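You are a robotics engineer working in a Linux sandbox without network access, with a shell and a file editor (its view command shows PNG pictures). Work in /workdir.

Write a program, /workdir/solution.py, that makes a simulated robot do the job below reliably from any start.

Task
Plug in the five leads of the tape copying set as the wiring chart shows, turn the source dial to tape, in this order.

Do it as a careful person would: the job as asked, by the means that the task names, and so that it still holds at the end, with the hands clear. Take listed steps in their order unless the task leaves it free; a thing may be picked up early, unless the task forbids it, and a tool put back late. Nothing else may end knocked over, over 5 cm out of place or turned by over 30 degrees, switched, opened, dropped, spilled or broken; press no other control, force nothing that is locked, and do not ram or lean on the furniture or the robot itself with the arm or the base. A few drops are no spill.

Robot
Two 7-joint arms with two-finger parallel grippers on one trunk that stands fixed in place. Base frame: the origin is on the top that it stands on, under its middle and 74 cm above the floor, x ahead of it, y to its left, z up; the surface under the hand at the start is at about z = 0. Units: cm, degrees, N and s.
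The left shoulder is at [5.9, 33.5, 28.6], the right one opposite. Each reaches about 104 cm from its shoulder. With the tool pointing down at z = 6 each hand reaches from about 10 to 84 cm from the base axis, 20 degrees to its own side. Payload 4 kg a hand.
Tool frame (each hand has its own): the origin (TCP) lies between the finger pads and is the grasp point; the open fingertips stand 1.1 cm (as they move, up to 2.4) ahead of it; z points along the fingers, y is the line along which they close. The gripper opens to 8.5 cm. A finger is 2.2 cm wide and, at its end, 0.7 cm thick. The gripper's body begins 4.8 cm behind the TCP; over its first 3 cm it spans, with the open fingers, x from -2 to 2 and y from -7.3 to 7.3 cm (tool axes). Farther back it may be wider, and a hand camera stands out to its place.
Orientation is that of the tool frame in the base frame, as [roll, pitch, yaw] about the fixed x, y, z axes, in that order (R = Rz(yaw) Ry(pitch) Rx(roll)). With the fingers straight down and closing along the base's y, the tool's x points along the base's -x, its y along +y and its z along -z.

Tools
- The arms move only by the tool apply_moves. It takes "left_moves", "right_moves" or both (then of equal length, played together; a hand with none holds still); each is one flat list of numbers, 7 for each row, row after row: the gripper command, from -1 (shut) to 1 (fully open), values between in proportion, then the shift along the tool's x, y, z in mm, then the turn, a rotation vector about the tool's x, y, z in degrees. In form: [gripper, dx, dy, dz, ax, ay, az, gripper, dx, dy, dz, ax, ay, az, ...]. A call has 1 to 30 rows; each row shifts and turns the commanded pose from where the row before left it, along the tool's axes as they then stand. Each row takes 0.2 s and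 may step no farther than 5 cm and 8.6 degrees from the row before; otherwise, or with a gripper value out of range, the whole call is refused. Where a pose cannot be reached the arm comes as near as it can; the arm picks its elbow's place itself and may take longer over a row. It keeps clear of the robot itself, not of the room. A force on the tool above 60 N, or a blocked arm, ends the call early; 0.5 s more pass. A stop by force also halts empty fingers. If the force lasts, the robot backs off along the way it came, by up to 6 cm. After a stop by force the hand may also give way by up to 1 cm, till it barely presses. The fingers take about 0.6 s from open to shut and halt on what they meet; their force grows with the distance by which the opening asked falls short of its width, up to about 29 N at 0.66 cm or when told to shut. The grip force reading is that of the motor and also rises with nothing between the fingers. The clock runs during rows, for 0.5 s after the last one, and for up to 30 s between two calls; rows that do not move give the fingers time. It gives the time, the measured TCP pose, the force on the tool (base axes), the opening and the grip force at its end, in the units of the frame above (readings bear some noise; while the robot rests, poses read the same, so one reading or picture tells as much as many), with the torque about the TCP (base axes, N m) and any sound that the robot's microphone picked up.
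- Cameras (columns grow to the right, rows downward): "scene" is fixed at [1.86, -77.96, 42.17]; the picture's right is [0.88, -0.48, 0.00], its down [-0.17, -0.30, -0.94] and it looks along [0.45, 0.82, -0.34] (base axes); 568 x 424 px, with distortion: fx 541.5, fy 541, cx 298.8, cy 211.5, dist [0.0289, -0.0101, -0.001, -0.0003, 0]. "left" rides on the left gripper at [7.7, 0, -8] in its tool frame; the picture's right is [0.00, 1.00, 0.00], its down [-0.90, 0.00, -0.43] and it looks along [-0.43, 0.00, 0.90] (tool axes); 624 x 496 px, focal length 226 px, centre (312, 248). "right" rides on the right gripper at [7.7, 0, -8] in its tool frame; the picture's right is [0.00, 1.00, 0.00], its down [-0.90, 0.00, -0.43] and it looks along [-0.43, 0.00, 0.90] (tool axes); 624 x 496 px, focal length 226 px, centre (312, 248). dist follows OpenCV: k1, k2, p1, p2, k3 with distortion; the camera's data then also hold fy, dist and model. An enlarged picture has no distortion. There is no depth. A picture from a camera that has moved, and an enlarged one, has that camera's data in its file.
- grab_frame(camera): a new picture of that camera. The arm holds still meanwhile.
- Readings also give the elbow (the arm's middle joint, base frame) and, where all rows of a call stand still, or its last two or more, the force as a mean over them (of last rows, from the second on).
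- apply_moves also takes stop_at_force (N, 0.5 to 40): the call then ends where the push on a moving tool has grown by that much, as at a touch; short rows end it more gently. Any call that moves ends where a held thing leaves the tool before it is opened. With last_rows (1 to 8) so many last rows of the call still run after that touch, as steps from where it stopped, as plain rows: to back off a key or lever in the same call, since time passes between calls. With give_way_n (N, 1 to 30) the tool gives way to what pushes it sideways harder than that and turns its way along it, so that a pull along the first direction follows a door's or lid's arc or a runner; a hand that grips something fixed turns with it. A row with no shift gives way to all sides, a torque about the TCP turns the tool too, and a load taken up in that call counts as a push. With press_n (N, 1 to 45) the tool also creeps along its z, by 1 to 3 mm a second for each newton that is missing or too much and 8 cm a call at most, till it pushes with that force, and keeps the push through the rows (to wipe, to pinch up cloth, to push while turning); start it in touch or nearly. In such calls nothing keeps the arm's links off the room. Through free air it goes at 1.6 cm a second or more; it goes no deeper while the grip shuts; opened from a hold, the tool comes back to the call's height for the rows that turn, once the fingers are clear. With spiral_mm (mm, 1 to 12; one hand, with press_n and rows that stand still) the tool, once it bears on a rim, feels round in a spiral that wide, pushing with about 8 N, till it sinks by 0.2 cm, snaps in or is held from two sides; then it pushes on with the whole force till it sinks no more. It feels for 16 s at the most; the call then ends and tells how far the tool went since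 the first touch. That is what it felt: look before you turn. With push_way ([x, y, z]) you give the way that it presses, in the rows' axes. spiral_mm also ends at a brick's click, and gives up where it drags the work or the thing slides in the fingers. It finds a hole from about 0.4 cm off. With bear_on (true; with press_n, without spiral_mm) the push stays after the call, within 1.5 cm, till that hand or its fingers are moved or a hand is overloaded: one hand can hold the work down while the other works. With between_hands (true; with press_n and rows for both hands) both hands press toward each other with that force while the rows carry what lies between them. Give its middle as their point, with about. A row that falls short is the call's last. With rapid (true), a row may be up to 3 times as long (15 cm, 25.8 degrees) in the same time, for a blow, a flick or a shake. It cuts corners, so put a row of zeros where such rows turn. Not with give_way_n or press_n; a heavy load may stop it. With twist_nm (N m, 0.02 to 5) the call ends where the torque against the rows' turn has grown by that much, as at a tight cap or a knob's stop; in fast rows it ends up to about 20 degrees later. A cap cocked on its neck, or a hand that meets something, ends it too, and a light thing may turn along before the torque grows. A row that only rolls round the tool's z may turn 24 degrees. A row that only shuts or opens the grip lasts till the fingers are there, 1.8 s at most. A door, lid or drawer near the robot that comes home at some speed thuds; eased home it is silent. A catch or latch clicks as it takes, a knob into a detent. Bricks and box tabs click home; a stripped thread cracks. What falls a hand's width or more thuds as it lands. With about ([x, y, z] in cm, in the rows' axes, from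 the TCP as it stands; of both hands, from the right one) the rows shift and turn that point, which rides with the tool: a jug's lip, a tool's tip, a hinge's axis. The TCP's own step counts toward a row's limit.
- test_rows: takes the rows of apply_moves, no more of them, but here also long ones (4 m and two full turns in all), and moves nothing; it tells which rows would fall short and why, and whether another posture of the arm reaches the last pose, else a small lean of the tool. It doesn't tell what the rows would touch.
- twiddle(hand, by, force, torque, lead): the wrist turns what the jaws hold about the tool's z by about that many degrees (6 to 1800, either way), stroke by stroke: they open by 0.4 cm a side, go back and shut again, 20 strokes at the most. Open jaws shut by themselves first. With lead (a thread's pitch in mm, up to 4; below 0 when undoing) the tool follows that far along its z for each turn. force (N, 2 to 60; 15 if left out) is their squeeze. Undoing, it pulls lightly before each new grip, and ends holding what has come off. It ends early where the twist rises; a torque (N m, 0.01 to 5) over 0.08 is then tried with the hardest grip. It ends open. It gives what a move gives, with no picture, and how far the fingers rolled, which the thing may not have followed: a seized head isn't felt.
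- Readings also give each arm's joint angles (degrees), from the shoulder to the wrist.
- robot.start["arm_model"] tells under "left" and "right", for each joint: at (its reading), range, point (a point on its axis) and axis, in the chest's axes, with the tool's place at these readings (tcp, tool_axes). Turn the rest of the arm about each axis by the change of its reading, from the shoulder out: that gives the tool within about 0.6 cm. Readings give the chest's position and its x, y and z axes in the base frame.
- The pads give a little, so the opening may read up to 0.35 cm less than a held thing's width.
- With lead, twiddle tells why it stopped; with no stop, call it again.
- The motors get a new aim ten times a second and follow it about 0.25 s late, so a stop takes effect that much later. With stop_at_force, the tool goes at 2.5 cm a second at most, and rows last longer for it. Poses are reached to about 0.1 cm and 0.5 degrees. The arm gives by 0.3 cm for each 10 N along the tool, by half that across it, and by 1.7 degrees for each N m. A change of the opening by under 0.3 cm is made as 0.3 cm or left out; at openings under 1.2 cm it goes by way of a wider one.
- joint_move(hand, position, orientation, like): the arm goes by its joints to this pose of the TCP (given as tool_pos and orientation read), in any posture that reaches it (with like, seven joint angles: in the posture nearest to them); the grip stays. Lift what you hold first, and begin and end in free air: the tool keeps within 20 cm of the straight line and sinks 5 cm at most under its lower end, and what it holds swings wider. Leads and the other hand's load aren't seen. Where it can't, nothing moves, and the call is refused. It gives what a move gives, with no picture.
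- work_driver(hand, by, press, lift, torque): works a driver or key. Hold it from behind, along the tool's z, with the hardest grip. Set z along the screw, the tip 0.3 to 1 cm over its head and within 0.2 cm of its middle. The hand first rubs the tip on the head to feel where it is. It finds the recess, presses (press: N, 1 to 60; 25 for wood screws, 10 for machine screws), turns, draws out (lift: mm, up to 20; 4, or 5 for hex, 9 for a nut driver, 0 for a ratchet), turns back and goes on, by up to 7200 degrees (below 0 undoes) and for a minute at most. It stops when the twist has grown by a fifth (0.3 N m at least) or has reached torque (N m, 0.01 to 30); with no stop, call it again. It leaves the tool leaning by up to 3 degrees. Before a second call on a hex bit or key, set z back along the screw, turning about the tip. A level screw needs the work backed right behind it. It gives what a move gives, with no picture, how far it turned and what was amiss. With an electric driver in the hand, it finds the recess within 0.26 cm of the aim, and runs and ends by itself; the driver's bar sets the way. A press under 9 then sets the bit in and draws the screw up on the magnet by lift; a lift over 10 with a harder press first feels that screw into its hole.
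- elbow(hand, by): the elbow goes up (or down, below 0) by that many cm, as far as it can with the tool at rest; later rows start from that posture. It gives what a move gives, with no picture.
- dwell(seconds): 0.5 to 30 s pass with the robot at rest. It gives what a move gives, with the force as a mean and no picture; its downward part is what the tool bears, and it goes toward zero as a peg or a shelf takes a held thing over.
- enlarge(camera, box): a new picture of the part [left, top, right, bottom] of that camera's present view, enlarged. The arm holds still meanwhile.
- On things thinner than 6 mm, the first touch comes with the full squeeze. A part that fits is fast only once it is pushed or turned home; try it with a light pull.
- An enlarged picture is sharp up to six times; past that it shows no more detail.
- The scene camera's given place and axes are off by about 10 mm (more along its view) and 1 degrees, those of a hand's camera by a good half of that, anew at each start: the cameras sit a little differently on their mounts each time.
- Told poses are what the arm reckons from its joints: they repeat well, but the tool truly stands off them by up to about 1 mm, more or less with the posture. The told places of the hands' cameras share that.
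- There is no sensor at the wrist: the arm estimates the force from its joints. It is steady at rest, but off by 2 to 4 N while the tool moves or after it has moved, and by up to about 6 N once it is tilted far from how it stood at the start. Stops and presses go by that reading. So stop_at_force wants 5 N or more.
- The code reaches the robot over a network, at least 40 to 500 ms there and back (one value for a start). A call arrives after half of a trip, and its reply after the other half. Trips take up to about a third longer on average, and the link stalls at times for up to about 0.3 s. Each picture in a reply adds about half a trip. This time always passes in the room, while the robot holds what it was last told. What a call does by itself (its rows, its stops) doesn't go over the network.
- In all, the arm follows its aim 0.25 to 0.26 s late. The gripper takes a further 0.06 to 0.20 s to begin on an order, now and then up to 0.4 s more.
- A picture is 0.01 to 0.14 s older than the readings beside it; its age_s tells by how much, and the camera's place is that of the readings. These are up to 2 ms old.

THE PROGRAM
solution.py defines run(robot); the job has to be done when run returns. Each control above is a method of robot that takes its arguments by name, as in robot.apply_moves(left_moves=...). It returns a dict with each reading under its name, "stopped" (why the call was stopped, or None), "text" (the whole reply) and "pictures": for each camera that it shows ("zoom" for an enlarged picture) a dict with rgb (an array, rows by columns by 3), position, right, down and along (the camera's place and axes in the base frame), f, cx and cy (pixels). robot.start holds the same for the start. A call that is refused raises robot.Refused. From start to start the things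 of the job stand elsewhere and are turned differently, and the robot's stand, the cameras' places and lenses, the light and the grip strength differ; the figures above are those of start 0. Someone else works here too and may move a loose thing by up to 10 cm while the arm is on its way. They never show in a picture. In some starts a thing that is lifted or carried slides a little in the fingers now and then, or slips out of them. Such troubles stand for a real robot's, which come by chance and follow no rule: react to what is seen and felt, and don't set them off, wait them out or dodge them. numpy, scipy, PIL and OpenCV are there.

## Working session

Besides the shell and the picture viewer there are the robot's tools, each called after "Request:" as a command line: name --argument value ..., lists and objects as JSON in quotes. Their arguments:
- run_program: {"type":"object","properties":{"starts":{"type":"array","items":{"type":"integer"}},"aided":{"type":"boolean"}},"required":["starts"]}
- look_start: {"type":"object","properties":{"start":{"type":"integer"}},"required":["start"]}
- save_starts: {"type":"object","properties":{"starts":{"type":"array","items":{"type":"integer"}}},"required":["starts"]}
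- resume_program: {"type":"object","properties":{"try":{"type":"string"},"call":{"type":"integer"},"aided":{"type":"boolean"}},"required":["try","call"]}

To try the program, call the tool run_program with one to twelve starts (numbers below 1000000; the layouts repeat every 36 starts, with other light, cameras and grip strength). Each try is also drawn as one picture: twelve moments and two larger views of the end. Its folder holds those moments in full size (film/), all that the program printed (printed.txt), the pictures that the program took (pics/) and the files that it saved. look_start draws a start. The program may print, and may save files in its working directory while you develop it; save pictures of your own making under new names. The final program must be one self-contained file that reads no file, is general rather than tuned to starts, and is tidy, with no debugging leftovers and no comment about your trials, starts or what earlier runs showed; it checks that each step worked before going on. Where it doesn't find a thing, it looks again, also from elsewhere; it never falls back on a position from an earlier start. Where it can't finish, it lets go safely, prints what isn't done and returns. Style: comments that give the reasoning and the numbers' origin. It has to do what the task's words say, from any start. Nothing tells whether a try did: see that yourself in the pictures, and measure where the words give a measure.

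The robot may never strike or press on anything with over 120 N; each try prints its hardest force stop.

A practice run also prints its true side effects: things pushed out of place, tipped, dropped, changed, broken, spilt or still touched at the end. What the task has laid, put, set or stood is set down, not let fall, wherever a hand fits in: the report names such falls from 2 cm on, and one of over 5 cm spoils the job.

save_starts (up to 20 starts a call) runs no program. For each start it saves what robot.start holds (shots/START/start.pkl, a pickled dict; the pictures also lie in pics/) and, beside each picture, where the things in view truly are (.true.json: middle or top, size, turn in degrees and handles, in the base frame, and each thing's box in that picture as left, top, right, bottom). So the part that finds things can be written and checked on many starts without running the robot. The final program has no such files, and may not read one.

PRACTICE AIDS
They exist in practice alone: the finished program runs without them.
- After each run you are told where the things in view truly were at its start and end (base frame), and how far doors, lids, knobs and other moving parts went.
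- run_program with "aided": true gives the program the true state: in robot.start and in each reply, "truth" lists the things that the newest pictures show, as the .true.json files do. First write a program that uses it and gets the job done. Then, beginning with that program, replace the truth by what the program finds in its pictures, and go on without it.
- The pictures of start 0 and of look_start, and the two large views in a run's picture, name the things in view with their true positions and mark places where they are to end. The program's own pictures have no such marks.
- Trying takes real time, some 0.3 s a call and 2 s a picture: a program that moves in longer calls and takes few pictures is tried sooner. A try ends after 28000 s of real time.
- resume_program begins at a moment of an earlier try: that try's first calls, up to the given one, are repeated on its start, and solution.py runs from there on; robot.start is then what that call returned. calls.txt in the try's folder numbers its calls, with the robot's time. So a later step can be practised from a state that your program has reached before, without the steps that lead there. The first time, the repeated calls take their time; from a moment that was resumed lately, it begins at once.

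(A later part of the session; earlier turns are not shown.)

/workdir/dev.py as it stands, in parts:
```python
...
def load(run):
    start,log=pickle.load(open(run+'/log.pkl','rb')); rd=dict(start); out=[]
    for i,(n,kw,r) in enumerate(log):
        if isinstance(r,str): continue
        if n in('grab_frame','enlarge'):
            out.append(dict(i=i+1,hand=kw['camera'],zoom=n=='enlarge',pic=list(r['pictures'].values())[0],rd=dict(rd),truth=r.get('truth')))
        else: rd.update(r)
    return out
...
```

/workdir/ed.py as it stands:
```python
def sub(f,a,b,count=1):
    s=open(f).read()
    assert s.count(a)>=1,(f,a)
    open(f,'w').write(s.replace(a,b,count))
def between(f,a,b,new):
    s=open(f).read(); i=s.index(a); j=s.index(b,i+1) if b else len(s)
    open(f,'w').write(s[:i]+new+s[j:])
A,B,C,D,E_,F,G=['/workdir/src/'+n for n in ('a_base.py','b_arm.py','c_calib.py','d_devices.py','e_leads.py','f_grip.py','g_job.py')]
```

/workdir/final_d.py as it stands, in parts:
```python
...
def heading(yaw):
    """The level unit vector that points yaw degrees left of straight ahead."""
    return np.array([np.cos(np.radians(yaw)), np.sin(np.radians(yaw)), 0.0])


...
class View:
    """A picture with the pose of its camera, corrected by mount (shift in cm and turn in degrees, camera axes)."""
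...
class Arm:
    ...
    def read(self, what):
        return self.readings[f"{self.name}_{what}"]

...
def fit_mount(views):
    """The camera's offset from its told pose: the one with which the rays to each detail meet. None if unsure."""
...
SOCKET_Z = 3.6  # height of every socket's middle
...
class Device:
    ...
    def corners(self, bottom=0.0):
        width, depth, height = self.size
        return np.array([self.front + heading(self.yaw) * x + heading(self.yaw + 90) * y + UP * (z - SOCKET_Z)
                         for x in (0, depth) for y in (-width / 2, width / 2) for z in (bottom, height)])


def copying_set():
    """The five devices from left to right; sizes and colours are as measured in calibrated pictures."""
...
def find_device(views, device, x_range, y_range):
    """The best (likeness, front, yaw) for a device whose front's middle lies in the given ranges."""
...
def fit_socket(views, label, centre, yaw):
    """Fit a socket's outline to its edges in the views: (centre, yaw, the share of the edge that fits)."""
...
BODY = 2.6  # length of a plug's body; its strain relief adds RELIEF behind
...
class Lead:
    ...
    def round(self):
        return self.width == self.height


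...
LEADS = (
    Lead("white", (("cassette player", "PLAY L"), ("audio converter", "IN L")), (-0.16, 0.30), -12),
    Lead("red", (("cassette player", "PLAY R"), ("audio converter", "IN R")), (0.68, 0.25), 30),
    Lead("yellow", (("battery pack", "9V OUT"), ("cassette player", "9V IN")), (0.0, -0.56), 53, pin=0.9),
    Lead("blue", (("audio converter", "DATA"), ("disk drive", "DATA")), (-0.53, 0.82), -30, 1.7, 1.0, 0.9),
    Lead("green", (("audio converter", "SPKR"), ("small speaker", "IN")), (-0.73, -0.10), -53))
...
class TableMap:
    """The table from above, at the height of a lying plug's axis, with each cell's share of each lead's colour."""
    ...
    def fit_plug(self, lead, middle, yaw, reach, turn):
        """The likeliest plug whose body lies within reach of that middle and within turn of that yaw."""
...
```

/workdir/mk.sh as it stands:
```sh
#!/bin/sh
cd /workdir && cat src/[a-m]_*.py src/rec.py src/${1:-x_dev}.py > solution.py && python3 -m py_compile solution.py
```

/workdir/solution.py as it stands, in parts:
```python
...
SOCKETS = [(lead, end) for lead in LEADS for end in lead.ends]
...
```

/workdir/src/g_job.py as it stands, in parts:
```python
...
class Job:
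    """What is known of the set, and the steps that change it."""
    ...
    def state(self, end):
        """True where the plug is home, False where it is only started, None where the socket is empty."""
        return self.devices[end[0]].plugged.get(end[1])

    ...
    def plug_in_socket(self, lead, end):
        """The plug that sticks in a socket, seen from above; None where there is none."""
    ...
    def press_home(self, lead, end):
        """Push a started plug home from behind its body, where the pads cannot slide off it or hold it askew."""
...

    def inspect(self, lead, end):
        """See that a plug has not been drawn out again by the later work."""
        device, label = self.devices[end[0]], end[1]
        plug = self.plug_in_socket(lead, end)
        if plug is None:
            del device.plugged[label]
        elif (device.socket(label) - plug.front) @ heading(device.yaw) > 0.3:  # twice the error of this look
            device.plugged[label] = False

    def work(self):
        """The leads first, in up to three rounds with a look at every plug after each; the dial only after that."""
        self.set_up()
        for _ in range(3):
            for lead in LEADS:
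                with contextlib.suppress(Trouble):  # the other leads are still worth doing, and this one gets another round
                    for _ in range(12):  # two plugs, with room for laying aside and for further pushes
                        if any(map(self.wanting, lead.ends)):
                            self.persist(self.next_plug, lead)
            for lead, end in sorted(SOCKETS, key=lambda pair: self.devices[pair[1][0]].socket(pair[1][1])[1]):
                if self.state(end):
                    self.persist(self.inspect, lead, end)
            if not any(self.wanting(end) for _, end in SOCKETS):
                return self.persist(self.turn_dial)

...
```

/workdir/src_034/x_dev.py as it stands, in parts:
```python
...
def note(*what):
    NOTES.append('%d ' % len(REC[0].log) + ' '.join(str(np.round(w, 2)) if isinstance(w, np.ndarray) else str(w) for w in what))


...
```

View /workdir/v/a.png

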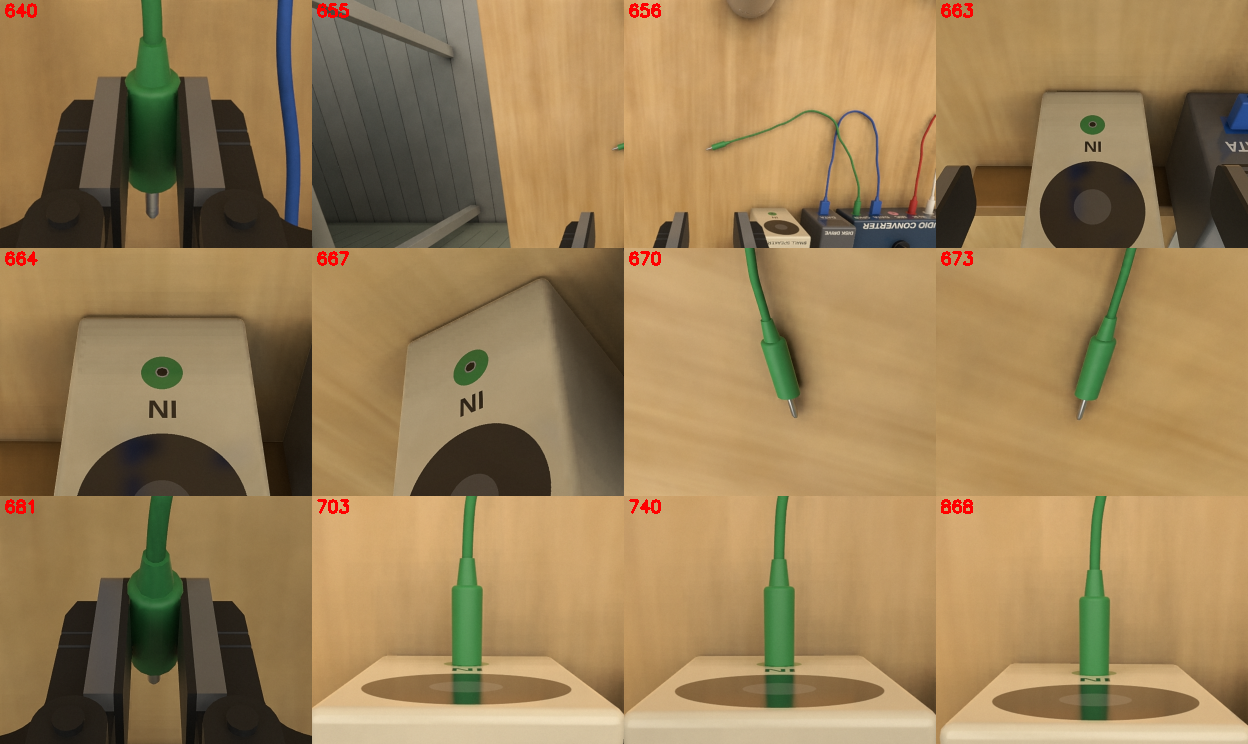

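```bash
cd /workdir && cat runs/047_start8111/pics/703_zoom.json; echo; cat > t37.py <<'E'
import json, cv2, numpy as np
exec(compile(open('final_d.py').read(), 'final_d', 'exec'))
np.set_printoptions(precision=2, suppress=True)
P = 'runs/047_start8111/pics/'
def pic(n):
    j = json.load(open(P + n + '.json')); j['rgb'] = cv2.imread(P + n + '.png')[..., ::-1]; return j
mounts = {h: fit_mount([View(pic(f'{i:03d}_{h}'), np.zeros(6)) for i in ids]) for h, ids in
          (('left', (9, 11, 14, 16, 18, 21, 23, 25)), ('right', (114, 116, 118, 121, 123, 125, 128, 130)))}
print(mounts)
lead = LEADS[4]
for h in mounts:
    sp = copying_set()['small speaker']
    l, front, yaw = find_device([View(pic('663_zoom'), mounts[h])], sp, np.array([44., 50]), np.array([-30., -24]))
    sp.front, sp.yaw = front, yaw
    c, yaw, share = fit_socket([View(pic(f'{i}_zoom'), mounts[h]) for i in (664, 667)], 'IN', sp.socket('IN'), sp.yaw)
    print(h, 'socket', c, yaw, share)
    sp.yaw = yaw; sp.front = sp.front + (c - sp.socket('IN')) * (1, 1, 0)
    socket, ahead = sp.socket('IN'), heading(sp.yaw)
    for k in mounts:
        for i in (703, 740, 868):
            t = TableMap([View(pic(f'{i}_zoom'), mounts[k])], socket[0] + np.array([-9, 4]), socket[1] + np.array([-6, 6]), 0.05, [sp.corners(SOCKET_Z)], SOCKET_Z)
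            p = t.fit_plug(lead, socket - BODY / 2 * ahead, sp.yaw, 2.4, 12)
            print('   seen by', k, i, p.front, round(p.yaw, 1), round(p.likeness, 2), 'short %.2f' % ((socket - p.front) @ ahead))
E
python3 t37.py
```

```text
{"position": [44.18, -27.2, 27.01], "right": [-0.0092, 1.0, -0.0051], "down": [0.9033, 0.0104, 0.4289], "along": [0.4289, -0.0007, -0.9033], "f": 1122.7, "cx": 309.5, "cy": 734.1, "age_s": 0.031}
{'left': array([-0.05, -0.26, -0.55,  0.61,  0.38,  0.02]), 'right': array([-0.08,  0.16, -0.16, -0.06,  0.18,  0.07])}
left socket [ 47.14 -27.25   3.77] 0.19802589321352246 1.0
   seen by left 703 [ 47.14 -27.16   0.6 ] 0.9 0.86 short -0.00
   seen by left 740 [ 47.11 -27.18   0.6 ] 0.2 0.86 short 0.03
   seen by left 868 [ 47.11 -27.06   0.6 ] -0.6 0.86 short 0.03
   seen by right 703 [ 46.84 -27.28   0.6 ] 0.2 0.94 short 0.30
   seen by right 740 [ 46.84 -27.28   0.6 ] 0.2 0.95 short 0.30
   seen by right 868 [ 47.11 -27.15   0.6 ] 0.2 0.98 short 0.03
right socket [ 48.45 -27.36   3.57] 0.03059290399456039 0.6375
   seen by left 703 [ 47.45 -27.17   0.6 ] 0.8 0.85 short 1.00
   seen by left 740 [ 47.62 -27.17   0.6 ] 0.8 0.83 short 0.83
   seen by left 868 [ 48.05 -27.06   0.6 ] 0.0 0.81 short 0.40
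   seen by right 703 [ 48.25 -27.27   0.6 ] 0.8 0.85 short 0.20
   seen by right 740 [ 48.42 -27.27   0.6 ] 0.8 0.84 short 0.03
   seen by right 868 [ 48.45 -27.16   0.6 ] 0.0 0.84 short -0.00
```

```bash
cd /workdir && sed -i 's/for i in (703, 740, 868)/for i in (703, 740, 775, 806, 837, 868)/; s/^for h in mounts:/for h in ["left"]:/; s/    for k in mounts:/    for k in ["right"]:/' t37.py && cat >> t37.py <<'E'
# the speaker as the right arm measured it while settling, and as the left arm did
import glob
for n in sorted(glob.glob(P + '*_zoom.json')):
    j = json.load(open(n)); i = int(n.split('/')[-1][:3])
    if 133 <= i <= 260 and j['f'] > 1000 and j['position'][1] < -20: print(i, j['position'], j['f'])
E
python3 t37.py; python3 - <<'E'
import glob,re,collections
c=collections.Counter()
for f in glob.glob('/workdir/runs/0[34]*/notes.txt'):
    t=open(f).read()
    ends=collections.Counter(re.findall(r"PRESS\w* .*?(\('.*?'\))",t))
    for e,n in ends.items(): c[n]+=1
print(c)
E
grep -n "note(" src/g_job.py | tail -8
```

```text
{'left': array([-0.05, -0.26, -0.55,  0.61,  0.38,  0.02]), 'right': array([-0.08,  0.16, -0.16, -0.06,  0.18,  0.07])}
left socket [ 47.14 -27.25   3.77] 0.19802589321352246 1.0
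   seen by right 703 [ 46.84 -27.28   0.6 ] 0.2 0.94 short 0.30
   seen by right 740 [ 46.84 -27.28   0.6 ] 0.2 0.95 short 0.30
   seen by right 775 [ 47.11 -27.25   0.6 ] 0.2 0.99 short 0.03
   seen by right 806 [ 47.11 -27.25   0.6 ] 0.2 0.97 short 0.03
   seen by right 837 [ 47.11 -27.18   0.6 ] 0.2 0.97 short 0.03
   seen by right 868 [ 47.11 -27.15   0.6 ] 0.2 0.98 short 0.03
155 [25.44, -27.11, 19.06] 1129.9
170 [28.71, -27.32, 19.03] 1129.9
Counter()
515:            note('pushed short %.2f higher %.2f' % (short, higher), arm.read('contact_force'), arm.snapped)
542:        note('DONE' if arm.snapped else 'STARTED', plan.end, arm.read('contact_force'), (arm.place - grip.pose(socket, device.yaw)[0]) @ turned([0, 0, device.yaw]))
571:        note('regrip tilt', tilt, arm.name, arm.read('finger_gap'))
576:            note('DONE' if arm.snapped else 'STARTED', end, arm.read('contact_force'))
600:            note('dial gap', arm.read('finger_gap'), arm.name, arm.read('contact_force'))
602:            note('turned', arm.read('orientation'), arm.read('moment'), arm.read('contact_force'))
618:        note('converter', front, yaw, likeness)
674:        note('PLAN', plan.arm.name, lead.colour, plan.end, plan.grip.tilt, 'cost %.1f' % plan.cost)
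```

```bash
cd /workdir && grep -n "def inspect" -A10 src/g_job.py && python3 - <<'E'
from ed import *
between(G, '    def inspect(self, lead, end):', '    def work(self):', '''    def inspect(self, lead, end):
        """See that a plug has not been drawn back by the later work, and push it again where it has."""
        device, label = self.devices[end[0]], end[1]
        for most in (0.3, 0.15, 0.15):  # this look is good to 0.15; a plug that has just snapped is allowed twice that
            plug = self.plug_in_socket(lead, end)
            if plug is None:
                device.plugged.pop(label, None)
            elif (device.socket(label) - plug.front) @ heading(device.yaw) > most:
                self.press_home(lead, end)
            else:
                device.plugged[label] = True  # one that was drawn back together with its device does not snap again
            if self.state(end) is not False:
                return

''')
sub(G, 'a plug that has just snapped is allowed twice that', 'the first is given twice that, since a snap was heard')
E
./mk.sh && cat >> solution.py <<'E'


def restore(job):
    job.arms[0].mount = np.array([-0.05, -0.26, -0.55, 0.61, 0.38, 0.02]); job.arms[1].mount = np.array([-0.08, 0.16, -0.16, -0.06, 0.18, 0.07])
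    job.arm = job.arms[0]
    for a in job.arms: a.opening = a.read('finger_gap')
    for n, label, y in (('battery pack', '9V OUT', 36.9), ('cassette player', 'PLAY R', 12.8), ('audio converter', 'IN R', 2.0), ('disk drive', 'DATA', -16.4), ('small speaker', 'IN', -27.25)):
        d = job.devices[n]; d.front, d.yaw = np.array([47.145, 0, SOCKET_Z]), 0.0
        d.front[1] = y - d.socket(label)[1]
    for lead, end in SOCKETS: job.devices[end[0]].plugged[end[1]] = True
    job.devices['small speaker'].front[0] = 47.17
    job.settled = {n: dataclasses.replace(job.devices[n]) for n in ('cassette player', 'audio converter')}


Job.set_up = restore
E
```

```text
681:    def inspect(self, lead, end):
682-        """See that a plug has not been drawn out again by the later work."""
683-        device, label = self.devices[end[0]], end[1]
684-        plug = self.plug_in_socket(lead, end)
685-        if plug is None:
686-            del device.plugged[label]
687-        elif (device.socket(label) - plug.front) @ heading(device.yaw) > 0.3:  # twice the error of this look
688-            device.plugged[label] = False
689-
690-    def work(self):
691-        """The leads first, in up to three rounds with a look at every plug after each; the dial only after that."""
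```

Request:
resume_program --try "047_start8111" --call 644

```text
start 8111: the program ran to its end; ended at 1205 s after 60 calls; force stops 0; side effects: none; picture: runs/048_start8111/film.png
truly, at the start (base frame, cm): red lead middle [22.0, 28.4, 0.3]; red plug middle [31.7, 36.1, 0.6], turned -65.0 degrees; red plug middle [34.0, 30.4, 0.6], turned -67.0 degrees; yellow lead middle [21.5, 16.2, 0.5]; yellow plug middle [31.9, 21.6, 0.6], turned 120.0 degrees; yellow plug middle [32.3, 15.0, 0.6], turned 76.0 degrees; green lead middle [25.2, 0.2, 0.3]; green plug middle [34.3, 8.5, 0.6], turned -62.0 degrees; green plug middle [37.3, 2.8, 0.6], turned -62.0 degrees; white lead middle [27.6, -12.6, 0.3]; white plug middle [39.4, -9.0, 0.6], turned -88.0 degrees; white plug middle [39.6, -15.4, 0.6], turned -88.0 degrees; blue lead middle [23.2, -25.9, 0.3]; blue plug middle [34.7, -22.2, 0.5], turned -87.0 degrees; blue plug middle [34.9, -28.6, 0.5], turned -87.0 degrees; source dial middle [52.6, -1.8, 8.1], turned to 0.0 degrees (shut 0.0, open 120.0)
truly, at the end (base frame, cm): red lead middle [34.2, 7.3, 1.9]; red plug middle [45.9, 12.8, 3.6], turned -90.0 degrees; red plug middle [45.7, 2.0, 3.6], turned -89.0 degrees; yellow lead middle [35.1, 32.3, 2.0]; yellow plug middle [45.7, 36.9, 3.6], turned 90.0 degrees; yellow plug middle [45.5, 28.6, 3.6], turned 90.0 degrees; green lead middle [34.7, -18.2, 1.7]; green plug middle [45.9, -9.6, 3.6], turned -89.0 degrees; green plug middle [45.6, -27.2, 3.6], turned -90.0 degrees; white lead middle [34.2, 11.3, 1.8]; white plug middle [45.9, 16.6, 3.6], turned -90.0 degrees; white plug middle [45.7, 5.6, 3.6], turned -89.0 degrees; blue lead middle [34.2, -10.9, 1.8]; blue plug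 middle [45.6, -5.7, 3.6], turned -88.0 degrees; blue plug middle [45.6, -16.4, 3.6], turned -91.0 degrees; source dial middle [52.8, -1.9, 8.1], turned to 120.0 degrees (shut 0.0, open 120.0)
truly, parts that move: source dial turns from 0 (shut) to 120 (open) degrees: 0 at the start, 0 to 120 on the way, 120 at the end
real 1360 seated 10 dial True started 0 troubles 0
```

```bash
cd /workdir; head -14 runs/048_start8111/notes.txt | cut -c1-150; sed -n 681,695p src/g_job.py
```

```text
6 in socket ('small speaker', 'IN') [0.27 0.02] yaw 0.8 like 0.93
9 in socket ('disk drive', 'DATA') [0.03 0.15] yaw -0.8 like 0.96
12 in socket ('audio converter', 'SPKR') [0.03 0.08] yaw 0.8 like 0.98
15 in socket ('audio converter', 'DATA') [0.03 0.07] yaw 1.5 like 0.96
18 in socket ('audio converter', 'IN R') [0.07 0.03] yaw 1.5 like 0.96
21 in socket ('audio converter', 'IN L') [0.  0.1] yaw 0.0 like 0.95
27 in socket ('cassette player', 'PLAY R') [0.03 0.12] yaw 0.8 like 0.99
30 in socket ('cassette player', 'PLAY L') [0.03 0.12] yaw 0.8 like 0.97
33 in socket ('cassette player', '9V IN') [0.1 0.1] yaw 0.0 like 0.97
36 in socket ('battery pack', '9V OUT') [0.03 0.15] yaw -0.8 like 0.99
44 socket audio converter MIC [46.96 -1.88  3.78] yaw 0.9 pattern 0.0 like 0.89 share 1.00
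47 dial [0.2 0.1] 0.27 1.35 60.8
52 dial gap 1.21 left [2.0, 2.8, -0.6]
53 turned [-180.0, -0.2, 120.3] [-0.11, -0.11, 0.4] [-0.6, 5.5, -0.6]
    def inspect(self, lead, end):
        """See that a plug has not been drawn back by the later work, and push it again where it has."""
        device, label = self.devices[end[0]], end[1]
        for most in (0.3, 0.15, 0.15):  # this look is good to 0.15; the first is given twice that, since a snap was heard
            plug = self.plug_in_socket(lead, end)
            if plug is None:
                device.plugged.pop(label, None)
            elif (device.socket(label) - plug.front) @ heading(device.yaw) > most:
                self.press_home(lead, end)
            else:
                device.plugged[label] = True  # one that was drawn back together with its device does not snap again
            if self.state(end) is not False:
                return

    def work(self):
```

```bash
cd /workdir && sed -i "s/front\[0\] = 47.17/front[0] = 47.24/" solution.py && tail -8 solution.py
```

```text
        d = job.devices[n]; d.front, d.yaw = np.array([47.145, 0, SOCKET_Z]), 0.0
        d.front[1] = y - d.socket(label)[1]
    for lead, end in SOCKETS: job.devices[end[0]].plugged[end[1]] = True
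    job.devices['small speaker'].front[0] = 47.24
    job.settled = {n: dataclasses.replace(job.devices[n]) for n in ('cassette player', 'audio converter')}


Job.set_up = restore
```

Request:
resume_program --try "047_start8111" --call 644

```text
start 8111: the program ran to its end; ended at 1206 s after 60 calls; force stops 0; side effects: none; picture: runs/049_start8111/film.png
truly, at the start (base frame, cm): red lead middle [22.0, 28.4, 0.3]; red plug middle [31.7, 36.1, 0.6], turned -65.0 degrees; red plug middle [34.0, 30.4, 0.6], turned -67.0 degrees; yellow lead middle [21.5, 16.2, 0.5]; yellow plug middle [31.9, 21.6, 0.6], turned 120.0 degrees; yellow plug middle [32.3, 15.0, 0.6], turned 76.0 degrees; green lead middle [25.2, 0.2, 0.3]; green plug middle [34.3, 8.5, 0.6], turned -62.0 degrees; green plug middle [37.3, 2.8, 0.6], turned -62.0 degrees; white lead middle [27.6, -12.6, 0.3]; white plug middle [39.4, -9.0, 0.6], turned -88.0 degrees; white plug middle [39.6, -15.4, 0.6], turned -88.0 degrees; blue lead middle [23.2, -25.9, 0.3]; blue plug middle [34.7, -22.2, 0.5], turned -87.0 degrees; blue plug middle [34.9, -28.6, 0.5], turned -87.0 degrees; source dial middle [52.6, -1.8, 8.1], turned to 0.0 degrees (shut 0.0, open 120.0)
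truly, at the end (base frame, cm): red lead middle [34.2, 7.3, 1.9]; red plug middle [45.9, 12.8, 3.6], turned -90.0 degrees; red plug middle [45.7, 2.0, 3.6], turned -89.0 degrees; yellow lead middle [35.1, 32.3, 2.0]; yellow plug middle [45.7, 36.9, 3.6], turned 90.0 degrees; yellow plug middle [45.5, 28.6, 3.6], turned 90.0 degrees; green lead middle [34.7, -18.2, 1.7]; green plug middle [45.9, -9.6, 3.6], turned -89.0 degrees; green plug middle [45.6, -27.2, 3.6], turned -90.0 degrees; white lead middle [34.2, 11.3, 1.8]; white plug middle [45.9, 16.6, 3.6], turned -90.0 degrees; white plug middle [45.7, 5.6, 3.6], turned -89.0 degrees; blue lead middle [34.2, -10.9, 1.8]; blue plug middle [45.6, -5.7, 3.6], turned -88.0 degrees; blue plug middle [45.6, -16.4, 3.6], turned -91.0 degrees; source dial middle [52.9, -1.9, 8.1], turned to 120.0 degrees (shut 0.0, open 120.0)
truly, parts that move: source dial turns from 0 (shut) to 120 (open) degrees: 0 at the start, 0 to 120 on the way, 120 at the end
real 84 seated 10 dial True started 0 troubles 0
```

```bash
cd /workdir && head -1 runs/049_start8111/notes.txt; sed -i "s/front\[0\] = 47.24/front[0] = 47.17/; s/for most in (0.3, 0.15, 0.15)/for most in (0.22, 0.15, 0.15)/" solution.py && grep -n "for most in" solution.py
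```

```text
6 in socket ('small speaker', 'IN') [0.   0.02] yaw 0.8 like 0.91
1455:        for most in (0.22, 0.15, 0.15):  # this look is good to 0.15; the first is given twice that, since a snap was heard
```

Request:
resume_program --try "047_start8111" --call 644

```text
start 8111: the program ran to its end; ended at 1240 s after 99 calls; force stops 0; side effects: none; picture: runs/050_start8111/film.png
truly, at the start (base frame, cm): red lead middle [22.0, 28.4, 0.3]; red plug middle [31.7, 36.1, 0.6], turned -65.0 degrees; red plug middle [34.0, 30.4, 0.6], turned -67.0 degrees; yellow lead middle [21.5, 16.2, 0.5]; yellow plug middle [31.9, 21.6, 0.6], turned 120.0 degrees; yellow plug middle [32.3, 15.0, 0.6], turned 76.0 degrees; green lead middle [25.2, 0.2, 0.3]; green plug middle [34.3, 8.5, 0.6], turned -62.0 degrees; green plug middle [37.3, 2.8, 0.6], turned -62.0 degrees; white lead middle [27.6, -12.6, 0.3]; white plug middle [39.4, -9.0, 0.6], turned -88.0 degrees; white plug middle [39.6, -15.4, 0.6], turned -88.0 degrees; blue lead middle [23.2, -25.9, 0.3]; blue plug middle [34.7, -22.2, 0.5], turned -87.0 degrees; blue plug middle [34.9, -28.6, 0.5], turned -87.0 degrees; source dial middle [52.6, -1.8, 8.1], turned to 0.0 degrees (shut 0.0, open 120.0)
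truly, at the end (base frame, cm): red lead middle [34.2, 7.3, 1.9]; red plug middle [45.9, 12.8, 3.6], turned -90.0 degrees; red plug middle [45.8, 2.1, 3.6], turned -90.0 degrees; yellow lead middle [35.1, 32.3, 2.0]; yellow plug middle [45.7, 36.9, 3.6], turned 90.0 degrees; yellow plug middle [45.5, 28.6, 3.6], turned 90.0 degrees; green lead middle [34.8, -18.3, 1.7]; green plug middle [45.9, -9.6, 3.6], turned -89.0 degrees; green plug middle [45.9, -27.1, 3.6], turned -90.0 degrees; white lead middle [34.2, 11.3, 1.8]; white plug middle [45.9, 16.6, 3.6], turned -90.0 degrees; white plug middle [45.7, 5.7, 3.6], turned -90.0 degrees; blue lead middle [34.2, -10.9, 1.8]; blue plug middle [45.6, -5.7, 3.6], turned -88.0 degrees; blue plug middle [45.6, -16.4, 3.6], turned -91.0 degrees; source dial middle [52.9, -1.9, 8.1], turned to 120.0 degrees (shut 0.0, open 120.0)
truly, parts that move: source dial turns from 0 (shut) to 120 (open) degrees: 0 at the start, 0 to 120 on the way, 120 at the end
real 137 seated 10 dial True started 1 troubles 0
```

```bash
cd /workdir && grep -v step runs/050_start8111/notes.txt | head -8 | cut -c1-150; python3 mkfinal.py; diff final_d.py solution.py; cp solution.py final_e.py
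```

```text
6 in socket ('small speaker', 'IN') [0.27 0.02] yaw 0.8 like 0.92
9 in socket ('small speaker', 'IN') [0.27 0.02] yaw 0.8 like 0.92
14 regrip tilt 10 right 0.78
39 STARTED ('small speaker', 'IN') [-3.7, 1.8, -0.8]
44 in socket ('small speaker', 'IN') [0.03 0.  ] yaw 0.0 like 0.99
47 in socket ('disk drive', 'DATA') [0.03 0.15] yaw -0.8 like 0.97
50 in socket ('audio converter', 'SPKR') [0.03 0.08] yaw 0.8 like 0.98
53 in socket ('audio converter', 'DATA') [0.03 0.05] yaw 2.2 like 0.95
same code as src_031: False | lines 1497 | longest 128
1446c1446
<         """See that a plug has not been drawn out again by the later work."""
---
>         """See that a plug has not been drawn back by the later work, and push it again where it has."""
1448,1452c1448,1457
<         plug = self.plug_in_socket(lead, end)
<         if plug is None:
<             del device.plugged[label]
<         elif (device.socket(label) - plug.front) @ heading(device.yaw) > 0.3:  # twice the error of this look
<             device.plugged[label] = False
---
>         for most in (0.3, 0.15, 0.15):  # this look is good to 0.15; the first is given twice that, since a snap was heard
>             plug = self.plug_in_socket(lead, end)
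>             if plug is None:
>                 device.plugged.pop(label, None)
>             elif (device.socket(label) - plug.front) @ heading(device.yaw) > most:
>                 self.press_home(lead, end)
>             else:
>                 device.plugged[label] = True  # one that was drawn back together with its device does not snap again
>             if self.state(end) is not False:
>                 return
```

```bash
cd /workdir && cmp solution.py final_e.py && echo "clean final_e in place" && grep -c "note(\|pickle\|restore" solution.py; tail -12 solution.py
```

```text
clean final_e in place
0


def run(robot):
    job = Job(robot)
    try:
        job.work()
    except Trouble as trouble:
        print(f"Giving up: {trouble}.")
    finally:
        job.leave()
    undone = job.left_undone()
    print(f"Not done: {'; '.join(undone)}." if undone else "All five leads are plugged in and the dial is at TAPE.")
```

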